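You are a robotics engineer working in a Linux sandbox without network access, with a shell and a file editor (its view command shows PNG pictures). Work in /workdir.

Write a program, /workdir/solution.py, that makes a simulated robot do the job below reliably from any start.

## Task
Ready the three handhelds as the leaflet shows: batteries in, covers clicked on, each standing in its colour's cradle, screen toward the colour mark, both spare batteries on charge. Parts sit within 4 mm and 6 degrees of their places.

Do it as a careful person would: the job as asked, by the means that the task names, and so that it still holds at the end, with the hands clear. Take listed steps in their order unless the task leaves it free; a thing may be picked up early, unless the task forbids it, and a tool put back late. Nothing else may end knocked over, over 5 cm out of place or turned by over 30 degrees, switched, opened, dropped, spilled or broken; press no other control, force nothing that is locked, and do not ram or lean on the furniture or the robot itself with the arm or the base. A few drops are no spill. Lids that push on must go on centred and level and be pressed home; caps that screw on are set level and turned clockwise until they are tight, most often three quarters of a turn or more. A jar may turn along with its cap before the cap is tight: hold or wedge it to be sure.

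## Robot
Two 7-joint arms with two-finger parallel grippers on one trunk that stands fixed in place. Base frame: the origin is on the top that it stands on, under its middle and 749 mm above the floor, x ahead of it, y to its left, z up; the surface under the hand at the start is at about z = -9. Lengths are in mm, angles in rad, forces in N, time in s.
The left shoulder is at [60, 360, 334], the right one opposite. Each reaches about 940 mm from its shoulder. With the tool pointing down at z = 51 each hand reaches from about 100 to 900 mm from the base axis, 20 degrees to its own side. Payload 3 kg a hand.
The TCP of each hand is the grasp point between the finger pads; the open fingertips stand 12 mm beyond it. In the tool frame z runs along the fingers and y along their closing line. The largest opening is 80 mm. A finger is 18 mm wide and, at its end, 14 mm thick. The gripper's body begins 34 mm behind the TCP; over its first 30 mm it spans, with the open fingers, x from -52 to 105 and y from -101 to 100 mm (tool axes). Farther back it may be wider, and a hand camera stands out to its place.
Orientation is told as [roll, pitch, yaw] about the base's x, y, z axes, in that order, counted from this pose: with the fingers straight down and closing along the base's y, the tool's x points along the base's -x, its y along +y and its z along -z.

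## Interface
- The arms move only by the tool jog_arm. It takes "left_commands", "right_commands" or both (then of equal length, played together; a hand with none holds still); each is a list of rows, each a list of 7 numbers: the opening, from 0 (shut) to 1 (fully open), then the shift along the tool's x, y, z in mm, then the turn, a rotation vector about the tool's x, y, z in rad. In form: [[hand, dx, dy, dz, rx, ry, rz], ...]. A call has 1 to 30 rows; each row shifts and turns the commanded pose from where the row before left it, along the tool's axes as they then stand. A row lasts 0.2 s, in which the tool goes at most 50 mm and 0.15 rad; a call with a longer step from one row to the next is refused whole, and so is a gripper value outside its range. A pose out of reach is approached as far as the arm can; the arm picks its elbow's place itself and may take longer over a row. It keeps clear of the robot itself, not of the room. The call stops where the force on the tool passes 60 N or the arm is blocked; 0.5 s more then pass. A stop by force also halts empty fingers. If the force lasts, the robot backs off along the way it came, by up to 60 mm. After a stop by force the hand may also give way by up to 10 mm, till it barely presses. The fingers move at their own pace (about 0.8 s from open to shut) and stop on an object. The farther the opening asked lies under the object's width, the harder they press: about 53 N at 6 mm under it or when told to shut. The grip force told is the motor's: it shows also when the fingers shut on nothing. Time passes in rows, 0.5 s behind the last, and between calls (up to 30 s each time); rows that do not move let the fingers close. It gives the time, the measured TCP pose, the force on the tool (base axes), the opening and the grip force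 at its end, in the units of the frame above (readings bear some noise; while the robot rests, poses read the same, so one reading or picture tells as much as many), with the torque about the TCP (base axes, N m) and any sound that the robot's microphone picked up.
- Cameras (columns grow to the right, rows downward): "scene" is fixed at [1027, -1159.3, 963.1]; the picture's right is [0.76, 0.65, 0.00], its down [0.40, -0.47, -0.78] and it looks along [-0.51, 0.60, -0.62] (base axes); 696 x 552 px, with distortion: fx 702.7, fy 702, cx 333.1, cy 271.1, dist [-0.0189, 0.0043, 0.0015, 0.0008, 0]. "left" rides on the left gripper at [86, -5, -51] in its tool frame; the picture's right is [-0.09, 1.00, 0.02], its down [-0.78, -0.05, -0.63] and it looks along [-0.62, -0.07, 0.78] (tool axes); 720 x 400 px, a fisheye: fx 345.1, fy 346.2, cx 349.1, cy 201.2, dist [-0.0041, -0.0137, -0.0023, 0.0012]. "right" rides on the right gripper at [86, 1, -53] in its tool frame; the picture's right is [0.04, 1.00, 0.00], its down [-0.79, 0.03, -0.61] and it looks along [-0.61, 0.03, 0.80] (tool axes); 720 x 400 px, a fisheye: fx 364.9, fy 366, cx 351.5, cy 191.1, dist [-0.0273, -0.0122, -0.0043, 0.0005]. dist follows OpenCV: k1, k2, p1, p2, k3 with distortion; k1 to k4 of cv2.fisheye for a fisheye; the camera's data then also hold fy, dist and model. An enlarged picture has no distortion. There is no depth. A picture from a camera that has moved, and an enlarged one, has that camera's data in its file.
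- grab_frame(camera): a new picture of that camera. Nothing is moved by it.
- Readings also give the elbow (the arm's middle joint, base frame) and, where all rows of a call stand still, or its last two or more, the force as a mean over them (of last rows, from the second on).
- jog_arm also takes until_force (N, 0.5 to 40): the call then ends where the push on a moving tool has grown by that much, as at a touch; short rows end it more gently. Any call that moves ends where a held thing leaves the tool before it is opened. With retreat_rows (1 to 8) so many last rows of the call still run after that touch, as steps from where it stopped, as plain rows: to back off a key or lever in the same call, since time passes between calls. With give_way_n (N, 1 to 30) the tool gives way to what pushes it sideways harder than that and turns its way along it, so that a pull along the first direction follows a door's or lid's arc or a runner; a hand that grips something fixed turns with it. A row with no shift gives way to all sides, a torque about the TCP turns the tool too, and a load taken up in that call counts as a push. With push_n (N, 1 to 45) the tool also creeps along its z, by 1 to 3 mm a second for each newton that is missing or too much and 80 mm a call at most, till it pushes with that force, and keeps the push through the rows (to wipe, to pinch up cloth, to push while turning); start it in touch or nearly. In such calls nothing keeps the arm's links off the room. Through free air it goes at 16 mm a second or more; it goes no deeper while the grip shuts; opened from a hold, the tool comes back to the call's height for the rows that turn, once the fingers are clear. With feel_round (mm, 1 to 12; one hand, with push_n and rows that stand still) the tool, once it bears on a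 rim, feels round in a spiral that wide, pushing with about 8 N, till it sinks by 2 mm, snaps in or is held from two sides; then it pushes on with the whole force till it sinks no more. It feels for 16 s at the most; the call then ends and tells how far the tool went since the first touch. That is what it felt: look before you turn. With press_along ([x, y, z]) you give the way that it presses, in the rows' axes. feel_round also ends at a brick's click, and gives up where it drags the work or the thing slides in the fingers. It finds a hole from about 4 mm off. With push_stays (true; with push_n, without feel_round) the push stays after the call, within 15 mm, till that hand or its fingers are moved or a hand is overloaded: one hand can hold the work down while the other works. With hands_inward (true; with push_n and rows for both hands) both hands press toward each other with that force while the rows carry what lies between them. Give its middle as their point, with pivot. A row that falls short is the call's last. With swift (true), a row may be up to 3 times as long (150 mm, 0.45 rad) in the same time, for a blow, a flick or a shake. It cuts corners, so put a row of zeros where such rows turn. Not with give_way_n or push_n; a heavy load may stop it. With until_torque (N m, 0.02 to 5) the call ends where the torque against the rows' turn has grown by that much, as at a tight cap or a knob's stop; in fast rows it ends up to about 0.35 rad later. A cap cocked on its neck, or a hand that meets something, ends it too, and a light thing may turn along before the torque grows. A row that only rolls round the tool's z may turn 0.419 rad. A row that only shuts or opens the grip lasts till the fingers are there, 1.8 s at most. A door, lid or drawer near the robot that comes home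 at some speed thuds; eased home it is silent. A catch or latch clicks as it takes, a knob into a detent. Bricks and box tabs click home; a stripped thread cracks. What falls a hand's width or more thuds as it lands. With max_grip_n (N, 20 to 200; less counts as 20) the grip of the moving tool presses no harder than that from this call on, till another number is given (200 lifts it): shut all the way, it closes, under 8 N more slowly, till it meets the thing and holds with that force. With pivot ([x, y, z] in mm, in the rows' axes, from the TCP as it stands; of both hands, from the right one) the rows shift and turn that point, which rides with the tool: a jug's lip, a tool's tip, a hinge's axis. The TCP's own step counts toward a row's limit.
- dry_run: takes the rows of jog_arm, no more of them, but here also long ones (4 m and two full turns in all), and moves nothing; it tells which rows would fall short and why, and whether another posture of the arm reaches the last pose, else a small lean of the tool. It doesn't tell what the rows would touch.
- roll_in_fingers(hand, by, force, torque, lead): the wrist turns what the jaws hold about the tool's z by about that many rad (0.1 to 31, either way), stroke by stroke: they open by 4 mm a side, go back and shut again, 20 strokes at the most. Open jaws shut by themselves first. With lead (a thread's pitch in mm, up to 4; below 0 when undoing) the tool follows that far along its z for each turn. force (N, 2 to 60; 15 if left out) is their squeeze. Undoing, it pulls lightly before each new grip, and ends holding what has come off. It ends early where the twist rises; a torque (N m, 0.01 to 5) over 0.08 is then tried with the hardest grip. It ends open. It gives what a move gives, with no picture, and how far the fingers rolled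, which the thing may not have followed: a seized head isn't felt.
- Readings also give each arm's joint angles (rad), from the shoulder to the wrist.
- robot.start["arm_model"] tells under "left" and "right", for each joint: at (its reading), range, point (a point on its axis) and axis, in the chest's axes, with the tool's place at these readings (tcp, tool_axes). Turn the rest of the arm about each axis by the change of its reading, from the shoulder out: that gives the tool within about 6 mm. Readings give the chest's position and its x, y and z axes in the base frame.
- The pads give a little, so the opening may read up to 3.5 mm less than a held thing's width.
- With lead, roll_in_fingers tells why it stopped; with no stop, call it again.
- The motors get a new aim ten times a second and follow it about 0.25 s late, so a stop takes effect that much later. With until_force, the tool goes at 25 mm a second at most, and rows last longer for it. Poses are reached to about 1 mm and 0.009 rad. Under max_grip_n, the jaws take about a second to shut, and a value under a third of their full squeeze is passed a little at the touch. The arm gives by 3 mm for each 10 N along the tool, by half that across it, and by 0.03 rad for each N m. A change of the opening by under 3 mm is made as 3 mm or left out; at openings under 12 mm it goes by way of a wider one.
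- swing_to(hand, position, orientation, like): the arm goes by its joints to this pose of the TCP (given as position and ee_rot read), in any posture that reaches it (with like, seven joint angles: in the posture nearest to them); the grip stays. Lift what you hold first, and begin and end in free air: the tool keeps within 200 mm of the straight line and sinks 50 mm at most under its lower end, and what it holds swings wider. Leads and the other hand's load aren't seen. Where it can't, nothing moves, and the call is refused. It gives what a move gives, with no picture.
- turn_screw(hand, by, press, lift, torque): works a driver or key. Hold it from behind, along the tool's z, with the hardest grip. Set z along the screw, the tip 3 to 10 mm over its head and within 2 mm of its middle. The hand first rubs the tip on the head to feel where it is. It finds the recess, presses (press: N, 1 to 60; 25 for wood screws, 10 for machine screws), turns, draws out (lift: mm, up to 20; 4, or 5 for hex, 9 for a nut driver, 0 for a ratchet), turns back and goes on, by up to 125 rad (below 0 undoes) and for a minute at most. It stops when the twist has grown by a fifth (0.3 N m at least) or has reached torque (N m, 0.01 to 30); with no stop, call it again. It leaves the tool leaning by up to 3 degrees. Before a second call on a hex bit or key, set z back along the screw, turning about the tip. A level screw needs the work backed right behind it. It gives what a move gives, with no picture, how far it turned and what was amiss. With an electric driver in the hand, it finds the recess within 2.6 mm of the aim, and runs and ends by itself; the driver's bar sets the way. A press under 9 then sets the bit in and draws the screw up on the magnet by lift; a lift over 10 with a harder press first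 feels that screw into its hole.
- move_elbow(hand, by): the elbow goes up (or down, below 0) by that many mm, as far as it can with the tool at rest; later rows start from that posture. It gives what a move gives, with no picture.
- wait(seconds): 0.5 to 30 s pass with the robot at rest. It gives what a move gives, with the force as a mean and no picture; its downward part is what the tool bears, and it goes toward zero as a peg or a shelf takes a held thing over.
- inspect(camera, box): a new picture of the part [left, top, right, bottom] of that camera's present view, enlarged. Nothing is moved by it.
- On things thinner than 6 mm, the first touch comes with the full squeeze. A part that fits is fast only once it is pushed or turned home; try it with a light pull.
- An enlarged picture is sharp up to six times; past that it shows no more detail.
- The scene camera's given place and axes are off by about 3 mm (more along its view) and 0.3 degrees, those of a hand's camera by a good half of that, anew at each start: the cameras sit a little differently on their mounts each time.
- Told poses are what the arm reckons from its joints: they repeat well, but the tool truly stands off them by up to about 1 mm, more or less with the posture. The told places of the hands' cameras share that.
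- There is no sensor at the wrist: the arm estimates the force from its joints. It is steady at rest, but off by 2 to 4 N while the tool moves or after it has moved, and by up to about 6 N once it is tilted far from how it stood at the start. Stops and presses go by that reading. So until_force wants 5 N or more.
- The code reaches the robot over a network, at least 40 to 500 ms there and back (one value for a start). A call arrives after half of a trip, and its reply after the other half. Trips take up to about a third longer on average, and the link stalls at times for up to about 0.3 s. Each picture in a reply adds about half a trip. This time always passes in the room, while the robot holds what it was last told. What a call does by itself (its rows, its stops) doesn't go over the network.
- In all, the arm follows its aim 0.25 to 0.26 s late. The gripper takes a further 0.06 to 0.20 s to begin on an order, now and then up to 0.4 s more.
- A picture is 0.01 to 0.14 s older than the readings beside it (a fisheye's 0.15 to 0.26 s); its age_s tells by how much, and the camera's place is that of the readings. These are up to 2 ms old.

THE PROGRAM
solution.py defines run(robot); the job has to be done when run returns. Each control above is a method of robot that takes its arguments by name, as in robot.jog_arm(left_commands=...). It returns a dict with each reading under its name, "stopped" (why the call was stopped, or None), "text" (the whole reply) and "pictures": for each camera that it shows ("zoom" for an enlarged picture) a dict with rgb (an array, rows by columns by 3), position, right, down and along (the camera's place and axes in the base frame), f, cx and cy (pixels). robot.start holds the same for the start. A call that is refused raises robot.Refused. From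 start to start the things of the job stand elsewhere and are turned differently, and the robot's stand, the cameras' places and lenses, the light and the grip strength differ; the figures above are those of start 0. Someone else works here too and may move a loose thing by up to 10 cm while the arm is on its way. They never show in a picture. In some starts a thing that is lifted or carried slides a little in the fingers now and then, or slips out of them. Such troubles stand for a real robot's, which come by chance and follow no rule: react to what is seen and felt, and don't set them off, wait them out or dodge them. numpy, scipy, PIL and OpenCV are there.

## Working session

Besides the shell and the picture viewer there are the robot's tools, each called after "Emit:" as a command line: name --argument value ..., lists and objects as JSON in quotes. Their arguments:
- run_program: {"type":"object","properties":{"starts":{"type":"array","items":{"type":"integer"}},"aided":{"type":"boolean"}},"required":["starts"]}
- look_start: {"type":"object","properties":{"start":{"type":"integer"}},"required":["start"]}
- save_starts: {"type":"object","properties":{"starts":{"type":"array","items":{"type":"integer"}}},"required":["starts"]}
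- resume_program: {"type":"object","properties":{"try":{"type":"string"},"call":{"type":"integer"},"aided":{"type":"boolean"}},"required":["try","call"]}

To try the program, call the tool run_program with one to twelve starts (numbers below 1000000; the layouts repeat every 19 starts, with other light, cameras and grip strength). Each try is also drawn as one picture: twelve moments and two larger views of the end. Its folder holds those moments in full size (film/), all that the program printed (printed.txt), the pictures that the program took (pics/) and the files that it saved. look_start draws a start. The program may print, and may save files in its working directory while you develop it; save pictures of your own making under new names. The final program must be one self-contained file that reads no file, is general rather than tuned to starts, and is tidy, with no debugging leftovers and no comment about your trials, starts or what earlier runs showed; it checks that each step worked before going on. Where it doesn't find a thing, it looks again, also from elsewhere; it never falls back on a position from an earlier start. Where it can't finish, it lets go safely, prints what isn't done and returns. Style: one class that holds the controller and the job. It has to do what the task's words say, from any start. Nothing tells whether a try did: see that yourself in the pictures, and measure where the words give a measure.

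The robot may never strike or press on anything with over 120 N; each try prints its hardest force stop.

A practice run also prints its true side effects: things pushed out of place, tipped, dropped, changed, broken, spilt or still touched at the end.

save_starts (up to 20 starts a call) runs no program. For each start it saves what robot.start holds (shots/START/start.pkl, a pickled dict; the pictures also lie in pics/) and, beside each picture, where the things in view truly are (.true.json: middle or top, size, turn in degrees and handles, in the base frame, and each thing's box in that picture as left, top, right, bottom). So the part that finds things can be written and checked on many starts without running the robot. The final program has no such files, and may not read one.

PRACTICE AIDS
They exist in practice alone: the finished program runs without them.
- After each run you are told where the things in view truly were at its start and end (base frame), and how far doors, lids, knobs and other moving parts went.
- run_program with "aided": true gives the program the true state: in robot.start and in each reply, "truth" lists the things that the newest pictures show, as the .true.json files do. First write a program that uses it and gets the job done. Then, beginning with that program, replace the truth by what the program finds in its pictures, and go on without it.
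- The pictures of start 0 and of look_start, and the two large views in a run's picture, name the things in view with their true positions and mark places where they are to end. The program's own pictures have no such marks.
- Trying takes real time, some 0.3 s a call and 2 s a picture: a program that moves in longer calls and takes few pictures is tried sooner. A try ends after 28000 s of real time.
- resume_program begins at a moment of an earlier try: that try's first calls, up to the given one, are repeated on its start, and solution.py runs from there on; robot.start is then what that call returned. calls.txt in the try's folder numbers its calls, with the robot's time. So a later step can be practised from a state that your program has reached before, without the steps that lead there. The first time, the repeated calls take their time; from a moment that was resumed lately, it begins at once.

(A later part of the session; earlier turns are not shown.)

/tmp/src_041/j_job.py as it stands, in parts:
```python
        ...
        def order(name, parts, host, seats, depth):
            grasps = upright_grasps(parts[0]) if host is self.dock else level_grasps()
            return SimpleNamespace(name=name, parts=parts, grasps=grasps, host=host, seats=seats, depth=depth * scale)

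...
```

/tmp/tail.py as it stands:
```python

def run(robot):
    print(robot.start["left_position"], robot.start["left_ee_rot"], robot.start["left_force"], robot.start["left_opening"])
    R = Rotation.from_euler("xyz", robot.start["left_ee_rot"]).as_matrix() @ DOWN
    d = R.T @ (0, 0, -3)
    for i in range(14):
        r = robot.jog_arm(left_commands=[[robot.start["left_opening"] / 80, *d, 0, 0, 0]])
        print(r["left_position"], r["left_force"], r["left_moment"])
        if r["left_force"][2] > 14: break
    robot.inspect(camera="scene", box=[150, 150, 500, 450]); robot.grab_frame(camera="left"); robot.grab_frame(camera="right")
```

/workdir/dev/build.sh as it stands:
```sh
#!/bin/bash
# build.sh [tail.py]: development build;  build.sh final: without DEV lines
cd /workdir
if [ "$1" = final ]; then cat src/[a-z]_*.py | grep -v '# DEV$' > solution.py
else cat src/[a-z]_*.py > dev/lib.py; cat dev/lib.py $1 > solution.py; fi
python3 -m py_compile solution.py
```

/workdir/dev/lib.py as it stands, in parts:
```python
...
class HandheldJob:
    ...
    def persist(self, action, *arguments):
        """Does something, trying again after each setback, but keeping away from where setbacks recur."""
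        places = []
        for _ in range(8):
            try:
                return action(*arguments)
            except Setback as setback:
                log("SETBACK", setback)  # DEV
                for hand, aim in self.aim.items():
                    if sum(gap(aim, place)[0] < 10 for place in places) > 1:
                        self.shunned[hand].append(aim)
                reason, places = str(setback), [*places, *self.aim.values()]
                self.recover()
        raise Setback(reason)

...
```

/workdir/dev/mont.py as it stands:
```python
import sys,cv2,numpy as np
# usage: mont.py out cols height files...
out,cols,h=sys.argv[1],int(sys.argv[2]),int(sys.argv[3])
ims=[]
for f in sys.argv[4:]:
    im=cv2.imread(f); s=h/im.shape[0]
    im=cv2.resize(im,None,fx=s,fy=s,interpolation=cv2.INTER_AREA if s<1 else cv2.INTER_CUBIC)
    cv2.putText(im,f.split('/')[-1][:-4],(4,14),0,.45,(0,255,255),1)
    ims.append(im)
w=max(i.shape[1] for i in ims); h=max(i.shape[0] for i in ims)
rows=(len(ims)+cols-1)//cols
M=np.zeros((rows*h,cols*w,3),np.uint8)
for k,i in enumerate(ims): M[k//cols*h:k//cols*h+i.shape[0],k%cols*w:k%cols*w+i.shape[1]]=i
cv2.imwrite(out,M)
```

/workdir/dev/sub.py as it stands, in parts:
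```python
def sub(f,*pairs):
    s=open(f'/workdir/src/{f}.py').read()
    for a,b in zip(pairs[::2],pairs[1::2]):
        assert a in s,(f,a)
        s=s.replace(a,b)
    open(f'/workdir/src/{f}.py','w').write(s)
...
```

```bash
cd /workdir && dev/build.sh final && wc -l solution.py && grep -nE "DEV|log\(|dump|pickle|open\(|truth|start [0-9]|trial|earlier" solution.py; awk 'length>120' solution.py | wc -l; python3 -m pyflakes solution.py 2>&1 | head; python3 -c "import solution; print([n for n in dir(solution) if isinstance(getattr(solution,n),type)])"; sed -n 1,125p solution.py
```

```text
1907 solution.py
470:    return np.log(np.asarray(rgb, np.float32) + 8) @ TONE_AXES
0
python3.13: No module named pyflakes
['HandheldJob', 'Rotation', 'Setback', 'SimpleNamespace', 'suppress']
"""Readies three handhelds: batteries in, covers on, into their cradles, spares on charge.

Things are found by their colours and measured by fitting box models to their edges. The dock is
measured first; it gives the table's height and the size of all things. Then, step by step, the
planner picks the hand, grasp and part that fill a seat most easily, moving parts about on the table
where no grasp serves. A held part and its seat are measured in one picture before the part goes in,
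and each seat is checked afterwards. After a setback the robot looks again and plans anew.

Lengths are in mm, angles in rad, forces in N. A pose is a 4 x 4 matrix in the base frame.
"""
import itertools
from contextlib import suppress
from types import SimpleNamespace

import cv2
import numpy as np
from scipy.spatial.transform import Rotation

# ---------------------------------------------------------------- the robot's shape

SIDE = {"left": -1.0, "right": 1.0}  # the left arm is the right one's mirror image
OTHER = {"left": "right", "right": "left"}
UPPER_ARM = np.array([82.5, 0.0, 316.0])
FOREARM = np.array([-82.5, 0.0, 384.0])
WRIST = np.array([-88.0, 0.0, 207.0])
FULL_OPENING = 80.0
SELF_GAP = 21.0  # about this near to itself the robot stops
LEVERS = np.array([1.0, 1.2, 1.0, 1.0, 0.6, 0.6, 0.3])  # how much each joint's turn moves the hand
FOLDED = np.array([(swivel, -0.9, 0.0, 2.15, 0.0, 1.89, -0.3) for swivel in (-0.5, 0.0, -1.0, 0.5)])  # out of the way

# Balls (x, y, z, radius) that cover the right arm, in the frames after joints 1 to 6.
LINK_BALLS = [
    np.array(balls, float) for balls in (
        [(0, 0, -314, 59), (0, 0, -242, 70), (0, 0, -193, 68), (0, 0, -150, 60), (0, -30, -80, 60), (0, -72, 0, 56),
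         (0, 0, 0, 60), (0, 72, 0, 56)],
        [(0, 30, 80, 60), (0, 0, 160, 60), (0, 0, 230, 60)],
        [(-50, 25, -45, 58), (0, 55, 0, 56), (0, -55, 0, 56)],
        [(-50, -25, 45, 58), (-82, 0, 95, 60), (-82, 0, 160, 60)],
        [(0, 45, -175, 48), (0, 80, -120, 36), (0, 90, -65, 38), (0, 72, 0, 58), (0, 0, 0, 54)],
        [(-88, 0, -35, 50), (-88, 0, 15, 50), (-88, 0, 70, 48)])]
COLUMN, UPPER, MOVING, LOWER = slice(0, 8), slice(0, 11), slice(8, None), slice(18, None)  # ranges of these balls
PALM_BALLS = np.array(
    [(x, y, -42, 8) for x in (-11, 11) for y in np.linspace(-93, 93, 13)]
    + [(0, y, -75, 31) for y in np.linspace(-72, 72, 6)]
    + [(-48, y, z, 4) for y in (-12, 12) for z in np.linspace(-52, -81, 6)]
    + [(-15, -60, -115, 35), (0, 75, -105, 25), (62, 0, -72, 14)], float)
FINGER_BALLS = np.array(  # y counts from the pad's face
    [(x, y, z, 2) for x in (-7, 0, 7) for y in (2, 12) for z in (10, 2)]
    + [(0, 8, -6, 9), (0, 13, -16, 9), (0, 17, -26, 10)], float)

# ---------------------------------------------------------------- the things' shapes

COLOURS = {
    "table": (128, 128, 128), "grey": (120, 124, 132), "white": (195, 195, 195), "dark": (52, 53, 57),
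    "hole": (70, 72, 75), "green": (40, 105, 60), "gold": (185, 140, 35), "any": (np.nan,) * 3,
    "red": (155, 48, 40), "yellow": (185, 150, 30), "blue": (40, 72, 155)}
HUES = {"red": (-40, 26), "yellow": (26, 75), "gold": (20, 75), "green": (95, 180), "blue": (190, 270)}
BODY_COLOURS = ("red", "yellow", "blue")
TONE_AXES = np.array([(0.25, 0.25, 0.25), (0.71, -0.71, 0), (0.41, 0.41, -0.82)], np.float32).T

# A shape is a list of boxes: colour, x from and to, y from and to, z from and to, edge rounding.
# All things share one scale, which is measured. A part's x runs from its gold end or its foot,
# and its z points up as it lies. A handheld's origin is under the middle of its bay.
# The dock's x runs from the colour marks to the back, and its origin is under the middle cradle.
BATTERY_SEAT, COVER_SEAT, DOCK_SEAT, DOCK_TOP = 12.0, 13.9, 12.5, 39.5
CRADLES, SLOTS = (90.4, 0.0, -90.4), (-165.8, -226.2)
SHAPES = {
    "handheld": [
        ("body", -66.1, -29.2, -28, 28, 0.1, 22, 1.6), ("body", 29.2, 89.2, -28, 28, 0.1, 22, 1.6),
        ("dark", -29.2, 29.2, -28, 28, 0.1, 12, 0.6), ("dark", 48, 88.2, -22, 22, 22, 27.5, 1.4),
        *(("dark", *x, *y, 12, 22, 0.6) for x in ((-29.2, -12.2), (12.2, 29.2)) for y in ((-28, -18.9), (18.9, 28))),
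        ("gold", -27.9, -19, -17.2, 17.2, 12, 12.1, 0), ("dark", 89.2, 89.25, -15.2, 15.2, 7.2, 19, 0),
        ("dark", -29, 80.3, -23.1, 23.1, 0.05, 0.1, 0), ("white", -25.6, 4.2, -19.6, 19.6, 0, 0.05, 0)],
    "battery": [
        ("green", -18.4, 28, -18, 18, 0, 12, 1.3), ("gold", -28, -18.4, -18, 18, 0, 12, 1.3),
        ("white", -13.1, 23.1, -15.1, 15.1, 12, 12.05, 0), ("white", -13.1, 23.1, -15.1, 15.1, -0.05, 0, 0)],
    "cover": [
        ("dark", -36, 36, -25, 25, 7.7, 13.7, 0.85),
        *(("dark", -11, 11, *y, 0, 7.7, 0.85) for y in ((-24.8, -19.5), (19.5, 24.8)))],
    "dock": [
        ("grey", -35.2, 35.2, -263, 136, 0, DOCK_TOP, 0),
        *(("hole", -12, 12, y - 29, y + 29, DOCK_TOP, DOCK_TOP + 0.05, 0) for y in CRADLES),
        *(("hole", -6.8, 6.8, y - 18.9, y + 18.9, DOCK_TOP, DOCK_TOP + 0.05, 0) for y in SLOTS)],
    "marks": [("body", -32.15, -17.2, -28, 28, DOCK_TOP, DOCK_TOP + 0.05, 0),
              ("body", -35.25, -35.2, -28, 28, 12, 33.7, 0)],
    "tabletop": [],
    "fingertips": [  # wide open, in the tool's frame; no edges are looked for around the colour "any"
        ("any", -8.8, 8.8, -40, 40, -5.5, 9.4, 0),
        *(("dark", -8.8, 8.8, *y, -5.5, 9.4, 0) for y in ((-49, -40), (40, 49))),
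        *(("any", -8.8, 8.8, *y, -20, -5.5, 0) for y in ((-54, -46), (46, 54)))],
}

# How far a thing may be from where it is expected: along its axes, about them, and in size.
ON_TABLE = (8, 8, 0, 0, 0, 0.15, 0)
SEEN_CLOSELY = (6, 6, 1.5, 0, 0, 0.1, 0)
TUMBLED = (10, 10, 10, 0.2, 0.2, 0.2, 0)
FIXED = (3, 3, 1.5, 0, 0, 0.001, 0)
LEANING = (2, 2, 3, 0.02, 0.08, 0.03, 0)
IN_SEAT = (2, 1.5, 2, 0.02, 0.05, 0.03, 0)
IN_FINGERS = (6, 2, 6, 0.005, 0.15, 0.005, 0)

HOVER = 70.0  # the hand looks from this height before it takes or places a part


# ---------------------------------------------------------------- geometry

def turn(axis, angle):
    """Rotation matrices about axis 0, 1 or 2 for an angle or an array of angles."""
    angle = np.asarray(angle, float)
    i, j = (axis + 1) % 3, (axis + 2) % 3
    matrix = np.zeros(angle.shape + (3, 3))
    matrix[..., axis, axis] = 1.0
    matrix[..., i, i] = matrix[..., j, j] = np.cos(angle)
    matrix[..., j, i] = np.sin(angle)
    matrix[..., i, j] = -matrix[..., j, i]
    return matrix


def frame(position=(0.0, 0.0, 0.0), rotation=None):
    pose = np.eye(4)
    pose[:3, 3] = position
    if rotation is not None:
        pose[:3, :3] = rotation
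    return pose
```

```bash
cd /workdir && python3 - <<'E'
exec(open('dev/sub.py').read())
sub('j_job', '''        except Setback as setback:
            left = [order.name for step in self.steps for order in step] or ["the whole job"]
            print(f"Stopped, as {setback}. Not done: {', '.join(left)}.")
''', '''        except Exception as trouble:  # whatever ends the job early, the hands still let go safely
            left = [order.name for step in self.steps for order in step] if self.steps else ["the whole job"]
            print(f"Stopped: {trouble}. Not done: {', '.join(left) or 'the last check of the dock'}.")
''')
E
sed -n 140,292p src/f_arm.py | grep -v "# DEV"
```

```text
        if stopped:
            raise Setback(f"the {hand} arm was stopped on its way")

    def park(self, hand):
        """Folds the arm up high over its own foot."""
        if np.abs(self.joints(hand) - self.parking[hand]).max() > 0.25:
            self.swing(hand, self.parking[hand])

    # ------------------------------------------------------------ keeping clear

    def obstacles(self, *ignored):
        """The room as blocks, with the parts that lie or stand in it."""
        blocks = [block(frame(), (-2e3, -2e3, -500), (2e3, 2e3, self.table)), *STAND, *self.walls, *self.leaflet]
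        return blocks + self.hulls(*ignored)

    def obstacles_at(self, part, host):
        """The room for a hand that works on a part, with the part's host, if any, in full detail."""
        return self.obstacles(part, host) + (blocks_of(host) if host else [])

    def placed(self, *ignored):
        """The things whose places are known and that no hand holds."""
        return [thing for thing in [self.dock, *self.parts]
                if thing.found and not thing.hand and not among(thing, ignored)]

    def hulls(self, *ignored):
        """The things as one block each; in full detail while a part may lie on top of another."""
        pieces = blocks_of if self.fallen_parts() else lambda thing: [hull_of(thing)]
        return [piece for thing in self.placed(*ignored) for piece in pieces(thing)]

    def tool_balls(self, hand, opening, load=None):
        """Balls that cover the hand, in the tool's frame, with the part that it holds."""
        fingers = FINGER_BALLS + (0, opening / 2, 0, 0)
        balls = [fingers, fingers * (1, -1, 1, 1), PALM_BALLS * (1, SIDE[hand], 1, 1),
                 [(*carry(self.mount[hand], (0, 0, -12)), 21)]]
        if load is not None:
            balls.append(np.pad(points_of(load, load.in_hand), ((0, 0), (0, 1))))
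        return np.vstack(balls)

    def body_balls(self, hand, joints, tool_balls):
        """Centres and radii of the balls of the arm and of the hand, for any number of postures."""
        sets = [balls * (1, SIDE[hand], 1, 1) for balls in LINK_BALLS] + [tool_balls]
        centres = [balls[:, :3] @ np.swapaxes(rotation, -1, -2) + origin[..., None, :]
                   for balls, (rotation, origin) in zip(sets, link_frames(hand, joints))]
        return np.concatenate(centres[:-1], -2), np.vstack(sets[:-1])[:, 3], centres[-1], tool_balls[:, 3]

    def arm_gap(self, hand, joints, tool_balls, blocks, other_joints):
        """How far the links stay from the room, and the arm from where the robot would meet itself."""
        arm, radii, tool, tool_radii = self.body_balls(hand, joints, tool_balls)
        column, upper, moving, lower = ((arm[..., links, :], radii[links]) for links in (COLUMN, UPPER, MOVING, LOWER))
        tool = tool, np.minimum(tool_radii + 12, np.maximum(tool_radii, 28))  # as bulky as the robot takes it to be
        other = self.body_balls(OTHER[hand], other_joints, np.array([(0, 0, -50, 115.0)]))
        other = np.vstack(other[::2]), np.concatenate(other[1::2])
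        tall = self.leaflet + [hull_of(part) for part in self.placed() if part.pose[2, 0] > 0.9]
        pairs = (moving, other), (tool, other), (upper, tool), (column, lower)
        return np.minimum.reduce([clearance(*moving, blocks), clearance(*moving, tall) - 20,
                                  *(ball_gap(*first, *second) - self.self_gap for first, second in pairs)])

    def travel_gap(self, hand, joints):
        """How far the whole arm with its load stays from everything, as the other arm now stands."""
        blocks = self.obstacles()
        tool_balls = self.tool_balls(hand, self.reading[hand + "_opening"], self.held(hand))
        return np.minimum(self.arm_gap(hand, joints, tool_balls, blocks, self.joints(OTHER[hand])),
                          clearance(*self.body_balls(hand, joints, tool_balls)[2:], blocks))

    def find_way(self, hand, goal):
        """A chain of postures to the goal whose legs, straight in the joints, are clear; empty if none is found.

        Chains grow from both ends, at first upward and then at random, until two of them can be joined.
        """
        ends, limits = np.array([self.joints(hand), goal]), self.limits[hand]
        places, rooms = link_frames(hand, ends)[-1][1], self.travel_gap(hand, ends)

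        def farthest(begin, end):
            path = np.linspace(begin, end, 3 + int(30 * np.linalg.norm((end - begin) * LEVERS)))
            away = np.linalg.norm(link_frames(hand, path)[-1][1][:, None] - places, axis=2)
            blocked = self.travel_gap(hand, path) < np.minimum((rooms - 3 + 0.1 * away).min(1), 25)
            return path[max(blocked.argmax() - 3, 0)] if blocked.any() else end

        def detour(posture, upward):
            above = solve_arm(hand, raised(tool_pose(hand, posture), 70), limits) if upward else []
            if len(above):
                return above[np.linalg.norm(above - posture, axis=1).argmin()]
            relaxed = np.r_[posture[0], -0.3, 0, 2.2, 0, 1.24, posture[6]]
            change = self.random.random() * (relaxed - posture) + self.random.normal(0, 0.35, 7)
            return np.clip(posture + change * self.random.choice((0.3, 1)), *limits.T)

        trees = [[[end]] for end in ends]
        for attempt in range(1200):
            own, others = trees[::1 - 2 * (attempt % 2)]
            chain = own[-1 if attempt < 7 else self.random.integers(len(own))]
            tip = farthest(chain[-1], detour(chain[-1], attempt < 7)) if attempt else chain[-1]
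            if np.abs(tip - chain[-1]).max() > 0.05:
                chain = chain + [tip]
                own.append(chain)
            other = min(others, key=lambda other: np.linalg.norm((other[-1] - chain[-1]) * LEVERS))
            tip = farthest(other[-1], chain[-1])
            if tip is chain[-1]:
                way = (chain + other[::-1])[::1 - 2 * (attempt % 2)]
                return self.shorten(hand, way, lambda begin, end: farthest(begin, end) is end)
            if attempt >= 7 and np.abs(tip - other[-1]).max() > 0.15:
                others.append(other + [tip])
        return []

    def shorten(self, hand, way, is_clear):
        """Drops, moves and adds postures of a way wherever that keeps the tool's path lower and shorter."""
        def length(way):
            path = np.vstack([np.linspace(*leg, 9) for leg in zip(way, way[1:])])
            steps = np.diff(link_frames(hand, path)[-1][1], axis=0) * (1, 1, 2), 60 * np.diff(path, axis=0)
            return sum(np.linalg.norm(step, axis=1).sum() for step in steps) + 25 * len(way)

        least = length(way)
        for _ in range(200 * min(len(way) - 1, 4)):
            first, last = sorted(self.random.choice(len(way), 2, replace=False))
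            middle, via = (way[first] + way[last]) / 2, way[self.random.integers(first + 1, max(last, first + 2))]
            via = via + self.random.random() * (middle - via) + self.random.normal(0, 0.25 * self.random.random(), 7)
            stretch = [way[first], np.clip(via, *self.limits[hand].T), way[last]][::1 + (self.random.random() < 0.1)]
            other = way[:first] + stretch + way[last + 1:]
            if length(other) < least - 3 and all(map(is_clear, stretch, stretch[1:])):
                way, least = other, length(other)
        return way

    def postures(self, hand, poses, tool_balls, blocks, least_room):
        """Postures at the first of a chain of tool poses from which the arm can follow it, and their costs."""
        limits, onward = self.limits[hand], None
        for pose in reversed(poses):
            joints = solve_arm(hand, pose, limits)
            margin = np.minimum(joints - limits[:, 0], limits[:, 1] - joints)
            room = self.arm_gap(hand, joints, tool_balls, blocks, self.parking[OTHER[hand]])
            (_, elbow), (_, wrist) = link_frames(hand, joints)[2:5:2]
            behind_mast = (elbow[:, 0] < 0) & (SIDE[hand] * wrist[:, 1] > 0)
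            costs = (1.5 * np.exp(-0.5 - margin / 0.12).sum(1) + 2.5 * np.exp(-room / 25) + 4 * behind_mast
                     + np.clip(450 - elbow[:, 2], 0, None) / 200 + 0.2 * np.abs(joints[:, [2, 4]]).sum(1)
                     + 3 * np.clip((1.0, 0.3) - joints[:, [3, 5]], 0, 0.5).sum(1))
            costs[(room < least_room) | (joints[:, 3] < 0.65)] = np.inf
            if onward is not None:
                jump = np.abs(joints[:, None] - onward[0]).max(2)
                costs += np.where(jump < 0.7, onward[1] + jump, np.inf).min(1)
            onward = joints[np.isfinite(costs)], costs[np.isfinite(costs)]
            if not len(onward[0]):
                break
        return onward[0], onward[1] / len(poses)

    def go(self, hand, poses, blocks):
        """Parks the other arm and swings to the first of the poses, in a posture that reaches the others too."""
        self.park(OTHER[hand])
        joints, costs = self.postures(hand, poses, self.tool_balls(hand, 0), blocks, 2)
        if not len(joints):
            self.shunned[hand].append(poses[-1])
            raise Setback(f"the {hand} arm can't reach")
        costs = costs + 0.5 * np.linalg.norm(joints - self.joints(hand), axis=1)
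        self.swing(hand, joints[(costs + 0.1 * np.clip(20 - self.travel_gap(hand, joints), 0, None)).argmin()])
```

```bash
cd /workdir && grep -v "# DEV" src/h_plan.py
```

```text
    # ------------------------------------------------------------ planning

    def reach_cost(self, hand, poses, balls, blocks, margin, lenient=False):
        """How awkward it is to take the tool through a chain of poses; infinite if it can't be done.

        A plan that is already under way is judged leniently, so that a small correction doesn't upset it.
        """
        if any(np.dot(gap(pose, bad), (1, 150)) < 45 for pose in poses for bad in self.shunned[hand]):
            return np.inf
        centres = np.array([carry(pose, balls[:, :3]) for pose in poses])
        centres = np.vstack([centres, *np.linspace(centres[:-1], centres[1:], 8)])
        room = clearance(centres, balls[:, 3], blocks[1:]).min()
        if min(room, clearance(centres, balls[:, 3], blocks[:1]).min()) < margin - lenient:
            return np.inf
        _, costs = self.postures(hand, poses, balls, blocks, 3 if lenient else 8)
        return costs.min(initial=np.inf) + 1.5 * np.exp(-room / 4)

    def opening_for(self, part, hand, grasp):
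        """The opening that keeps the fingers farthest from a part and from its neighbours."""
        width, blocks = width_of(part, grasp), self.obstacles_at(part, part.host)[1:]

        def room(opening):
            balls = self.tool_balls(hand, opening)[:2 * len(FINGER_BALLS)]
            return min((opening - width) / 2, clearance(carry(part.pose @ grasp, balls[:, :3]), balls[:, 3], blocks))

        return max((min(width + extra, FULL_OPENING) for extra in (16, 11, 7, 4)), key=room)

    def pick_cost(self, part, hand, grasp, lenient=False):
        """The cost of taking a part from where it is."""
        pose, balls = part.pose @ grasp, self.tool_balls(hand, self.opening_for(part, hand, grasp))
        blocks = self.obstacles_at(part, part.host) + blocks_of(part)
        return self.reach_cost(hand, [raised(pose, HOVER), pose], balls, blocks, 1, lenient)

    def put_cost(self, part, hand, grasp, host, seat, lenient=False):
        """The cost of putting a part in a seat of a host; with no host, at a pose on the table."""
        pose = (host.pose @ seat if host else seat) @ grasp
        balls = self.tool_balls(hand, width_of(part, grasp) + 6)
        return self.reach_cost(hand, [raised(pose, HOVER), raised(pose, 3 * (host is self.dock))], balls,
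                               self.obstacles_at(part, host), 0.3, lenient)

    def ways_into(self, order, load=None):
        """The ways to fill an order with the load or else with any part, as cost, hand, grasp and seat."""
        ways = []
        for hand, grasp in [(load.hand, inverse(load.in_hand))] if load else itertools.product(SIDE, order.grasps):
            costs = [self.put_cost(load or order.parts[0], hand, grasp, order.host, seat) for seat in order.seats]
            if np.isfinite(min(costs)):
                ways.append((min(costs), hand, grasp, order.seats[np.argmin(costs)]))
        return ways

    def candidates(self, order):
        """The parts that may fill an order: all of their kind, unless one sits half in the seat already."""
        seat = order.host.pose @ order.seats[0]
        return [part for part in self.loose_parts() if part.host and gap(part.pose, seat)[0] < 25] or order.parts

    def choose(self, orders):
        """The easiest way to fill one of the orders, as order, seat, part, hand and grasp; or None."""
        load, picks, best, least = self.held(*SIDE), {}, None, np.inf
        for order in orders:
            parts = [part for part in ([load] if load else self.loose_parts()) if among(part, self.candidates(order))]
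            ways = self.ways_into(order, load) if parts else []
            for (cost, hand, grasp, seat), part in itertools.product(ways, parts):
                key = id(part), hand, grasp.tobytes()
                if key not in picks:
                    picks[key] = 0 if load else self.pick_cost(part, hand, grasp)
                cost += picks[key] + np.dot(gap(part.pose, order.host.pose @ seat), (0.001, 0.1))
                if cost < least:
                    best, least = (order, seat, part, hand, grasp), cost
        return best

    def make_room(self, orders, needed=()):
        """Lays down a part that can't go in as it is held, or moves one that lies badly or in the way."""
        load, needed, blocked = self.held(*SIDE), list(needed), []
        for order in orders:
            reachable = self.ways_into(order)
            needed += self.candidates(order) if reachable else [order.host]
            blocked += [] if reachable else [(order.host.pose @ order.seats[0])[:3, 3]]
        needed = [part for part in self.loose_parts() if among(part, needed)]
        blocked += [middle_of(part) for part in needed]
        later = [step for step in self.steps if not any(among(order, orders) for order in step)]
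        if self.relocate([load] if load else needed, [orders, *later]):
            return
        if not load and any(self.tip_over(part) or self.shove_out(part) for part in needed if not part.host):
            return
        nearness = [(min((distance for distance in np.linalg.norm(middle_of(part) - blocked, axis=1) if distance > 1),
                         default=np.inf), part) for part in self.loose_parts() if blocked]
        neighbours = [part for distance, part in sorted(nearness, key=lambda pair: pair[0]) if distance < 180]
        if not any(self.relocate([part], avoided=blocked) for part in ([load] if load else neighbours)):
            self.self_gap, self.shunned = max(self.self_gap - 4, SELF_GAP - 8), {hand: [] for hand in SIDE}
            for part in needed:
                part.found = part.host is not None
            raise Setback("no hand gets at the parts")

    def touches(self, part, contacts, opening):
        """The few easiest of the ways to set the fingers at a part, as hand, contact and opening."""
        blocks = self.obstacles()
        ways = [(hand, contact, opening) for hand, contact in itertools.product(SIDE, contacts)]
        costs = [self.reach_cost(hand, [part.pose @ contact], self.tool_balls(hand, opening), blocks, 1.5)
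                 for hand, contact, _ in ways]
        return [ways[index] for index in np.argsort(costs)[:6] if np.isfinite(costs[index])]

    def shove_best(self, part, plans):
        """Carries out the easiest of the plans, each a bonus, a touch and a shift. Returns whether one can be done."""
        blocks = self.obstacles(part)
        costs = [self.reach_cost(hand, shove_path(part, contact, shift), self.tool_balls(hand, opening), blocks, 1.5)
                 - bonus for bonus, (hand, contact, opening), shift in plans]
        if not np.isfinite(min(costs, default=np.inf)):
            return False
        _, touch, shift = plans[np.argmin(costs)]
        self.shove(part, *touch, shift)
        return True

    def tip_over(self, part):
        """Pushes a part that stands on a side so that it lies right side up. Returns whether it could."""
        way, height = unit(part.pose[:3, 2] * (-1, -1, 0)), np.ptp(points_of(part, part.pose)[:, 2])
        if abs(part.pose[2, 1]) < 0.8 or self.room_around(part, frame(0.7 * height * way) @ part.pose) < 0:
            return False
        touches = self.touches(part, pushes_along(part, way, height - 10), 0)
        return self.shove_best(part, [(0, touch, 0.8 * height * way) for touch in touches])

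    def shove_out(self, part):
        """Drags or pushes a part that no hand can lift toward more room. Returns whether it could."""
        fixtures, middle = self.obstacles(*self.loose_parts())[1:], carry(self.dock.pose, (-150, -60, 0))

        def room(shift):
            return self.room_around(part, frame(shift) @ part.pose)

        def ease(shift):
            place = middle_of(part) + shift
            return (min(clearance(place[None], 0, fixtures), 170) - 0.2 * np.linalg.norm(place - middle)
                    + 2 * min(room(shift), 45))

        plans, drags, tightest = [], self.touches(part, pinches(part), FULL_OPENING), min(room(0) - 2, -8)
        for way in circle(0, 1, 12):
            penalty, way = 0.5 + 4 * np.abs(way[:2]).min(), level_frame(part)[:3, :3] @ way
            shifts = [shift for shift in np.outer((50, 90, 130), way) if ease(shift) > ease(0) + 15
                      and all(room(share * shift) > tightest + share * (8 - tightest)
                              for share in np.linspace(0.2, 1, 6))]
            pushes = self.touches(part, pushes_along(part, way, 3), 0) if shifts else []
            for shift in shifts:
                bonus = (ease(shift) - ease(0)) / 40
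                plans += [(bonus, touch, shift) for touch in drags]
                plans += [(bonus - penalty, touch, shift) for touch in pushes]
        return self.shove_best(part, plans)

    def prospect(self, part, orders):
        """A function that tells how hard it is to go on with one of the orders from wherever a part lies."""
        takes = {(hand, grasp.tobytes()): (cost, hand, grasp) for order in orders if among(part, order.parts)
                 for cost, hand, grasp, _ in self.ways_into(order)}.values()
        fills = [order for order in orders if order.host is part]

        def cost():
            costs = [cost + self.pick_cost(part, hand, grasp) for cost, hand, grasp in takes]
            costs += [way[0] for order in fills for way in self.ways_into(order)]
            return min(costs, default=np.inf if fills else 0)

        return cost

    def free_spots(self, part, avoided=()):
        """Poses on the bare table before the dock, away from the avoided points, the roomy and near ones first."""
        spots, blocks = [], self.obstacles(part)[1:] + [(frame(point), np.full(3, 110)) for point in avoided]
        for x, y, yaw in itertools.product(range(-330, 30, 45), range(-480, 420, 45), np.arange(12) * np.pi / 6):
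            pose = frame((*carry(self.dock.pose, (x, y, 0))[:2], self.table), turn(2, yaw))
            room = clearance(points_of(part, pose, 20), 0, blocks)
            if room > 15:
                distance, angle = gap(part.pose, pose)
                spots.append((distance / 400 + angle / 6 + 40 / room + self.random.random() / 2, pose))
        return [pose for _, pose in sorted(spots, key=lambda pair: pair[0])]

    def moves_of(self, part, steps, avoided):
        """Ways to lay a part on a free spot that suits the first of the steps, as cost, part, hand, grasp and pose."""
        if part.hand:
            holds = [(0.0, part.hand, landing_grasp(part, frame()))]
        else:
            grasps = lying_frame(part) @ carrying_grasps(part)
            holds = [(self.pick_cost(part, hand, grasp) + 1.2 * rank / len(grasps), hand, grasp)
                     for rank, grasp in enumerate(grasps) for hand in SIDE]
            holds = sorted((hold for hold in holds if np.isfinite(hold[0])), key=lambda hold: hold[0])[:4]
        now, *later = (self.prospect(part, [order for order in orders if order.host.found]) for orders in steps)
        before, moves = dict(vars(part)), []
        for pose in [place @ lying_frame(part) for place in self.free_spots(part, avoided)[:500]] if holds else []:
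            part.pose, part.hand, part.host = pose, None, None
            onward = now()
            if np.isfinite(onward):
                costs = [cost + self.put_cost(part, hand, grasp, None, pose) for cost, hand, grasp in holds]
                if np.isfinite(min(costs)):
                    onward += sum(min(cost(), 5) for cost in later) / 2 + gap(before["pose"], pose)[0] / 1000
                    moves.append((min(costs) + onward, part, *holds[np.argmin(costs)][1:], pose))
            if len(moves) >= 20:
                break
        vars(part).update(before)
        return moves

    def relocate(self, parts, steps=([],), avoided=()):
        """Lays the one of the parts that is easiest to move on a free spot. Returns whether it could."""
        moves = [move for part in parts for move in self.moves_of(part, steps, avoided)]
        if moves:
            _, part, hand, grasp, pose = min(moves, key=lambda move: move[0])
            if not part.hand:
                self.pick(part, hand, grasp)
            self.lay_down(part, pose)
        return bool(moves)
```

```bash
cd /workdir && dev/build.sh final && awk 'length>120' solution.py | wc -l && grep -c DEV solution.py; python3 -c "import solution" && tail -22 solution.py; md5sum solution.py; cp solution.py /tmp/final_042.py
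```

```text
0
0
                    self.release(self.held(hand))
        for hand in SIDE:
            with suppress(Setback):
                self.park(hand)

    def run(self):
        try:
            self.persist(self.get_bearings)
            self.list_steps()
            self.do_steps()
            for _ in range(2):
                if self.persist(self.check_dock):
                    break
                self.do_steps()
        except Exception as trouble:  # whatever ends the job early, the hands still let go safely
            left = [order.name for step in self.steps for order in step] if self.steps else ["the whole job"]
            print(f"Stopped: {trouble}. Not done: {', '.join(left) or 'the last check of the dock'}.")
        self.withdraw()


def run(robot):
    HandheldJob(robot).run()
90318b680be76b484854f71f603d4bfb  solution.py
```

Emit:
run_program --starts '[177,178,179,180,181,182,183,184,185,186,187,188]'

```text
start 177: the program ran to its end; ended at 864 s after 522 calls; force stops 0; side effects: none; picture: runs/042_start177/film.png
truly, at the start (base frame, mm): red handheld middle [372.0, -338.0, 11.0], turned 24.0 degrees; battery middle [234.0, -125.0, 4.0], turned -31.0 degrees; yellow handheld middle [241.0, 200.0, 11.0], turned -94.0 degrees; battery middle [82.0, -125.0, 4.0], turned -66.0 degrees; blue handheld middle [263.0, 60.0, 11.0], turned -95.0 degrees; battery middle [320.0, -96.0, 4.0], turned -140.0 degrees; battery middle [312.0, -18.0, 4.0], turned -101.0 degrees; battery middle [129.0, 472.0, 4.0], turned 125.0 degrees; battery cover middle [85.0, 172.0, 5.0], turned 134.0 degrees; battery cover middle [237.0, 299.0, 5.0], turned 153.0 degrees; battery cover middle [308.0, -452.0, 5.0], turned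 32.0 degrees; leaflet middle [659.0, 34.0, 139.0], turned -77.0 degrees
truly, at the end (base frame, mm): red handheld middle [401.0, 220.0, 82.0], turned 94.0 degrees; yellow handheld middle [407.0, 135.0, 82.0], turned 94.0 degrees; battery middle [420.0, -76.0, 36.0], turned 94.0 degrees; blue handheld middle [414.0, 50.0, 82.0], turned 94.0 degrees; battery middle [415.0, -20.0, 36.0], turned 94.0 degrees; battery cover middle [421.0, 51.0, 72.0], turned -86.0 degrees

start 178: the program ran to its end; ended at 800 s after 454 calls; force stops 0; side effects: none; picture: runs/042_start178/film.png
truly, at the start (base frame, mm): red handheld middle [194.0, 233.0, 12.0], turned -88.0 degrees; battery middle [256.0, 37.0, 4.0], turned -176.0 degrees; yellow handheld middle [257.0, 486.0, 12.0], turned -73.0 degrees; battery middle [393.0, 593.0, 4.0], turned 39.0 degrees; blue handheld middle [255.0, 359.0, 12.0], turned -91.0 degrees; battery middle [123.0, 121.0, 4.0], turned 66.0 degrees; battery middle [208.0, 693.0, 4.0], turned -85.0 degrees; battery middle [121.0, 533.0, 4.0], turned -33.0 degrees; battery cover middle [304.0, -142.0, 4.0], turned 49.0 degrees; battery cover middle [517.0, 49.0, 4.0], turned -9.0 degrees; battery cover middle [153.0, -54.0, 4.0], turned 158.0 degrees; leaflet middle [611.0, 465.0, 122.0], turned -87.0 degrees
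truly, at the end (base frame, mm): red handheld middle [407.0, 467.0, 89.0], turned 89.0 degrees; yellow handheld middle [405.0, 374.0, 89.0], turned 89.0 degrees; blue handheld middle [404.0, 281.0, 89.0], turned 89.0 degrees; battery middle [398.0, 204.0, 39.0], turned 89.0 degrees; battery middle [397.0, 142.0, 39.0], turned 89.0 degrees; battery cover middle [414.0, 467.0, 78.0], turned -91.0 degrees; battery cover middle [411.0, 281.0, 78.0], turned -91.0 degrees

start 179: the program ran to its end; ended at 889 s after 454 calls; force stops 0; side effects: none; picture: runs/042_start179/film.png
truly, at the start (base frame, mm): red handheld middle [367.0, -291.0, 5.0], turned 122.0 degrees; yellow handheld middle [311.0, -184.0, 5.0], turned -28.0 degrees; battery middle [397.0, -515.0, -3.0], turned -176.0 degrees; blue handheld middle [57.0, -181.0, 5.0], turned -39.0 degrees; battery middle [559.0, -597.0, -3.0], turned 17.0 degrees; battery middle [359.0, -414.0, -3.0], turned -79.0 degrees; battery middle [193.0, 76.0, -3.0], turned 0.0 degrees; battery cover middle [505.0, -494.0, -2.0], turned 131.0 degrees; battery cover middle [760.0, -361.0, -2.0], turned -82.0 degrees; leaflet middle [588.0, 30.0, 116.0], turned -37.0 degrees
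truly, at the end (base frame, mm): red handheld middle [354.0, -25.0, 79.0], turned 129.0 degrees; battery middle [507.0, -221.0, 31.0], turned 129.0 degrees; yellow handheld middle [409.0, -93.0, 79.0], turned 129.0 degrees; blue handheld middle [464.0, -162.0, 79.0], turned 129.0 degrees; battery middle [545.0, -266.0, 31.0], turned -51.0 degrees; battery cover middle [470.0, -158.0, 68.0], turned -51.0 degrees; battery cover middle [415.0, -88.0, 68.0], turned -51.0 degrees; battery cover middle [359.0, -20.0, 68.0], turned -51.0 degrees

start 180: the program ran to its end; ended at 834 s after 510 calls; force stops 0; side effects: none; picture: runs/042_start180/film.png
truly, at the start (base frame, mm): red handheld middle [232.0, 133.0, 13.0], turned 45.0 degrees; battery middle [302.0, -199.0, 6.0], turned -161.0 degrees; yellow handheld middle [231.0, 4.0, 13.0], turned -98.0 degrees; battery middle [443.0, -413.0, 6.0], turned -28.0 degrees; blue handheld middle [206.0, -103.0, 13.0], turned 94.0 degrees; battery middle [211.0, -186.0, 6.0], turned -16.0 degrees; battery middle [473.0, 286.0, 6.0], turned -51.0 degrees; battery middle [298.0, -298.0, 6.0], turned 47.0 degrees; battery cover middle [229.0, 324.0, 7.0], turned -33.0 degrees; battery cover middle [254.0, 411.0, 7.0], turned -19.0 degrees; battery cover middle [305.0, -411.0, 7.0], turned 160.0 degrees; leaflet middle [663.0, -32.0, 137.0], turned -93.0 degrees
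truly, at the end (base frame, mm): red handheld middle [421.0, 145.0, 86.0], turned 83.0 degrees; battery middle [389.0, -97.0, 38.0], turned 83.0 degrees; yellow handheld middle [411.0, 59.0, 86.0], turned 83.0 degrees; blue handheld middle [401.0, -26.0, 86.0], turned 83.0 degrees; battery middle [383.0, -155.0, 38.0], turned 83.0 degrees; battery cover middle [408.0, -27.0, 75.0], turned -97.0 degrees

start 181: the program ran to its end; ended at 744 s after 436 calls; force stops 0; side effects: none; picture: runs/042_start181/film.png
truly, at the start (base frame, mm): red handheld middle [290.0, -175.0, 5.0], turned 91.0 degrees; battery middle [309.0, -491.0, -2.0], turned 1.0 degrees; yellow handheld middle [285.0, -370.0, 5.0], turned 82.0 degrees; battery middle [380.0, -687.0, -2.0], turned -18.0 degrees; blue handheld middle [203.0, -269.0, 5.0], turned 100.0 degrees; battery middle [270.0, 47.0, -2.0], turned -139.0 degrees; battery middle [97.0, -44.0, -2.0], turned 0.0 degrees; battery middle [208.0, -458.0, -2.0], turned 99.0 degrees; battery cover middle [420.0, -630.0, -1.0], turned 64.0 degrees; battery cover middle [439.0, 11.0, -1.0], turned 140.0 degrees; battery cover middle [184.0, -565.0, -1.0], turned 132.0 degrees; leaflet middle [659.0, -320.0, 130.0], turned -100.0 degrees
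truly, at the end (base frame, mm): red handheld middle [416.0, -123.0, 77.0], turned 89.0 degrees; yellow handheld middle [414.0, -209.0, 77.0], turned 89.0 degrees; blue handheld middle [412.0, -295.0, 77.0], turned 89.0 degrees; battery middle [408.0, -367.0, 30.0], turned 89.0 degrees; battery middle [407.0, -424.0, 30.0], turned 89.0 degrees; battery cover middle [422.0, -123.0, 67.0], turned 89.0 degrees

start 182: the program ran to its end; ended at 931 s after 573 calls; force stops 0; side effects: none; picture: runs/042_start182/film.png
truly, at the start (base frame, mm): red handheld middle [394.0, 584.0, 14.0], turned 171.0 degrees; battery middle [79.0, 480.0, 6.0], turned -121.0 degrees; yellow handheld middle [246.0, 307.0, 14.0], turned 172.0 degrees; battery middle [318.0, -124.0, 6.0], turned -86.0 degrees; blue handheld middle [179.0, 66.0, 14.0], turned 173.0 degrees; battery middle [338.0, 402.0, 6.0], turned -161.0 degrees; battery middle [300.0, 94.0, 6.0], turned -81.0 degrees; battery middle [532.0, -27.0, 6.0], turned 79.0 degrees; battery cover middle [358.0, -215.0, 7.0], turned -138.0 degrees; battery cover middle [246.0, 440.0, 7.0], turned -86.0 degrees; battery cover middle [348.0, -12.0, 7.0], turned 58.0 degrees; leaflet middle [650.0, 310.0, 135.0], turned -106.0 degrees
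truly, at the end (base frame, mm): red handheld middle [450.0, 397.0, 95.0], turned 87.0 degrees; battery middle [435.0, 125.0, 42.0], turned -93.0 degrees; yellow handheld middle [447.0, 301.0, 95.0], turned 87.0 degrees; blue handheld middle [442.0, 205.0, 95.0], turned 87.0 degrees; battery middle [432.0, 60.0, 42.0], turned 88.0 degrees; battery cover middle [458.0, 397.0, 83.0], turned 87.0 degrees; battery cover middle [449.0, 204.0, 83.0], turned -93.0 degrees

start 183: the program ran to its end; ended at 996 s after 516 calls; force stops 0; side effects: none; picture: runs/042_start183/film.png
truly, at the start (base frame, mm): red handheld middle [208.0, 226.0, 10.0], turned 131.0 degrees; battery middle [452.0, -205.0, 2.0], turned 73.0 degrees; yellow handheld middle [294.0, -124.0, 10.0], turned -74.0 degrees; battery middle [84.0, -223.0, 2.0], turned 0.0 degrees; blue handheld middle [305.0, 9.0, 10.0], turned -96.0 degrees; battery middle [231.0, -227.0, 2.0], turned 144.0 degrees; battery middle [378.0, 523.0, 2.0], turned 71.0 degrees; battery middle [320.0, 317.0, 2.0], turned 103.0 degrees; battery cover middle [543.0, -291.0, 3.0], turned 19.0 degrees; battery cover middle [170.0, 476.0, 3.0], turned 168.0 degrees; battery cover middle [330.0, -290.0, 3.0], turned -61.0 degrees; leaflet middle [682.0, -2.0, 121.0], turned -85.0 degrees
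truly, at the end (base frame, mm): red handheld middle [417.0, 228.0, 86.0], turned 97.0 degrees; yellow handheld middle [429.0, 139.0, 86.0], turned 97.0 degrees; battery middle [453.0, -87.0, 36.0], turned -83.0 degrees; blue handheld middle [440.0, 49.0, 86.0], turned 97.0 degrees; battery middle [445.0, -26.0, 36.0], turned 97.0 degrees; battery cover middle [447.0, 50.0, 75.0], turned -83.0 degrees; battery cover middle [424.0, 229.0, 75.0], turned 97.0 degrees; battery cover middle [436.0, 139.0, 75.0], turned -83.0 degrees

start 184: the program ran to its end; ended at 890 s after 524 calls; force stops 0; side effects: none; picture: runs/042_start184/film.png
truly, at the start (base frame, mm): red handheld middle [291.0, -164.0, 14.0], turned -105.0 degrees; battery middle [465.0, -377.0, 5.0], turned -135.0 degrees; yellow handheld middle [267.0, 14.0, 14.0], turned 71.0 degrees; battery middle [319.0, -340.0, 5.0], turned -65.0 degrees; blue handheld middle [168.0, 206.0, 14.0], turned 135.0 degrees; battery middle [210.0, -278.0, 5.0], turned -13.0 degrees; battery middle [113.0, -231.0, 5.0], turned 105.0 degrees; battery middle [412.0, -297.0, 5.0], turned -121.0 degrees; battery cover middle [300.0, 252.0, 6.0], turned 174.0 degrees; battery cover middle [257.0, 386.0, 6.0], turned -155.0 degrees; battery cover middle [365.0, 426.0, 6.0], turned -156.0 degrees; leaflet middle [616.0, -102.0, 128.0], turned -96.0 degrees
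truly, at the end (base frame, mm): red handheld middle [457.0, 172.0, 95.0], turned 85.0 degrees; yellow handheld middle [449.0, 74.0, 95.0], turned 85.0 degrees; blue handheld middle [440.0, -22.0, 95.0], turned 85.0 degrees; battery middle [425.0, -167.0, 42.0], turned -94.0 degrees; battery middle [431.0, -103.0, 42.0], turned -95.0 degrees; battery cover middle [448.0, -23.0, 83.0], turned -95.0 degrees

start 185: the program ran to its end; ended at 845 s after 481 calls; force stops 0; side effects: none; picture: runs/042_start185/film.png
truly, at the start (base frame, mm): red handheld middle [248.0, 383.0, 12.0], turned 99.0 degrees; battery middle [199.0, 490.0, 4.0], turned 119.0 degrees; yellow handheld middle [54.0, 143.0, 12.0], turned 121.0 degrees; battery middle [248.0, 83.0, 4.0], turned -42.0 degrees; blue handheld middle [244.0, 298.0, 12.0], turned -75.0 degrees; battery middle [106.0, -35.0, 4.0], turned -66.0 degrees; battery middle [212.0, -135.0, 4.0], turned 168.0 degrees; battery middle [286.0, -44.0, 4.0], turned -158.0 degrees; battery cover middle [397.0, -99.0, 5.0], turned -40.0 degrees; battery cover middle [364.0, 643.0, 5.0], turned 124.0 degrees; battery cover middle [79.0, 564.0, 5.0], turned 34.0 degrees; leaflet middle [559.0, 310.0, 141.0], turned -90.0 degrees
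truly, at the end (base frame, mm): red handheld middle [387.0, 449.0, 93.0], turned 90.0 degrees; battery middle [386.0, 113.0, 40.0], turned -90.0 degrees; yellow handheld middle [387.0, 352.0, 93.0], turned 90.0 degrees; blue handheld middle [388.0, 257.0, 93.0], turned 90.0 degrees; battery middle [386.0, 177.0, 40.0], turned -90.0 degrees; battery cover middle [395.0, 352.0, 80.0], turned -90.0 degrees; battery cover middle [394.0, 449.0, 80.0], turned 90.0 degrees; battery cover middle [395.0, 257.0, 80.0], turned 90.0 degrees

start 186: the program ran to its end; ended at 775 s after 481 calls; force stops 0; side effects: none; picture: runs/042_start186/film.png
truly, at the start (base frame, mm): red handheld middle [248.0, 15.0, 5.0], turned -104.0 degrees; battery middle [350.0, 391.0, -3.0], turned -150.0 degrees; yellow handheld middle [247.0, 258.0, 5.0], turned -85.0 degrees; battery middle [348.0, -223.0, -3.0], turned -32.0 degrees; blue handheld middle [182.0, 125.0, 5.0], turned -84.0 degrees; battery middle [200.0, -115.0, -3.0], turned 128.0 degrees; battery middle [476.0, -207.0, -3.0], turned 149.0 degrees; battery middle [173.0, 595.0, -3.0], turned -107.0 degrees; battery cover middle [310.0, 120.0, -2.0], turned -162.0 degrees; battery cover middle [236.0, 418.0, -2.0], turned -7.0 degrees; battery cover middle [353.0, -101.0, -2.0], turned -179.0 degrees; leaflet middle [682.0, 250.0, 119.0], turned -84.0 degrees
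truly, at the end (base frame, mm): red handheld middle [420.0, 293.0, 82.0], turned 90.0 degrees; battery middle [416.0, 35.0, 32.0], turned 90.0 degrees; yellow handheld middle [420.0, 202.0, 82.0], turned 90.0 degrees; blue handheld middle [420.0, 110.0, 82.0], turned 90.0 degrees; battery middle [416.0, -27.0, 32.0], turned 90.0 degrees; battery cover middle [427.0, 110.0, 70.0], turned 90.0 degrees; battery cover middle [427.0, 293.0, 70.0], turned -90.0 degrees

start 187: the program ran to its end; ended at 849 s after 492 calls; force stops 0; side effects: none; picture: runs/042_start187/film.png
truly, at the start (base frame, mm): red handheld middle [143.0, 217.0, 13.0], turned -89.0 degrees; battery middle [108.0, -187.0, 5.0], turned -163.0 degrees; yellow handheld middle [214.0, 83.0, 13.0], turned 67.0 degrees; battery middle [287.0, -135.0, 5.0], turned -47.0 degrees; blue handheld middle [135.0, -41.0, 13.0], turned 99.0 degrees; battery middle [-14.0, -216.0, 5.0], turned -4.0 degrees; battery middle [464.0, -234.0, 5.0], turned -9.0 degrees; battery middle [366.0, -212.0, 5.0], turned -121.0 degrees; battery cover middle [394.0, 298.0, 6.0], turned -117.0 degrees; battery cover middle [254.0, 294.0, 6.0], turned 55.0 degrees; battery cover middle [321.0, 465.0, 6.0], turned -171.0 degrees; leaflet middle [611.0, 66.0, 131.0], turned -89.0 degrees
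truly, at the end (base frame, mm): red handheld middle [409.0, 200.0, 86.0], turned 83.0 degrees; battery middle [370.0, -100.0, 38.0], turned 83.0 degrees; yellow handheld middle [399.0, 114.0, 86.0], turned 83.0 degrees; blue handheld middle [389.0, 29.0, 86.0], turned 84.0 degrees; battery middle [377.0, -42.0, 38.0], turned 83.0 degrees; battery cover middle [396.0, 28.0, 75.0], turned 84.0 degrees

start 188: the program ran to its end; ended at 903 s after 534 calls; force stops 1, the hardest at 78 N; side effects: none; picture: runs/042_start188/film.png
truly, at the start (base frame, mm): red handheld middle [290.0, 53.0, 6.0], turned -98.0 degrees; battery middle [392.0, 326.0, -2.0], turned -146.0 degrees; yellow handheld middle [209.0, -139.0, 6.0], turned -157.0 degrees; battery middle [275.0, -307.0, -2.0], turned -75.0 degrees; blue handheld middle [267.0, 175.0, 6.0], turned -119.0 degrees; battery middle [495.0, -204.0, -2.0], turned 13.0 degrees; battery middle [128.0, 33.0, -2.0], turned 36.0 degrees; battery middle [183.0, -333.0, -2.0], turned 54.0 degrees; battery cover middle [0.0, 180.0, -1.0], turned 111.0 degrees; battery cover middle [200.0, 501.0, -1.0], turned 99.0 degrees; battery cover middle [458.0, -287.0, -1.0], turned 84.0 degrees; leaflet middle [614.0, 90.0, 128.0], turned -96.0 degrees
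truly, at the end (base frame, mm): red handheld middle [407.0, 211.0, 83.0], turned 94.0 degrees; yellow handheld middle [412.0, 119.0, 83.0], turned 94.0 degrees; blue handheld middle [418.0, 29.0, 83.0], turned 94.0 degrees; battery middle [424.0, -108.0, 33.0], turned -86.0 degrees; battery middle [420.0, -47.0, 33.0], turned -87.0 degrees; battery cover middle [425.0, 29.0, 71.0], turned 94.0 degrees
```

```bash
cd /workdir; cat runs/042_*/printed.txt | head; files=""; for d in runs/042_*; do files="$files $(ls $d/pics/*zoom.png | sort -V | tail -6 | head -1)"; done; python3 dev/mont.py dev/a.png 4 420 $files; ls runs/042_start188 runs/042_start188/film; grep -v -E "s (jog_arm|swing_to|wait|inspect|grab_frame)$" runs/042_start188/calls.txt | head
```

```text
runs/042_start188:
calls.txt
film
film.png
pics
printed.txt
solution.py

runs/042_start188/film:
00_0s.png
01_45s.png
02_78s.png
03_113s.png
04_157s.png
05_222s.png
06_278s.png
07_391s.png
08_545s.png
09_678s.png
10_796s.png
11_903s.png
```

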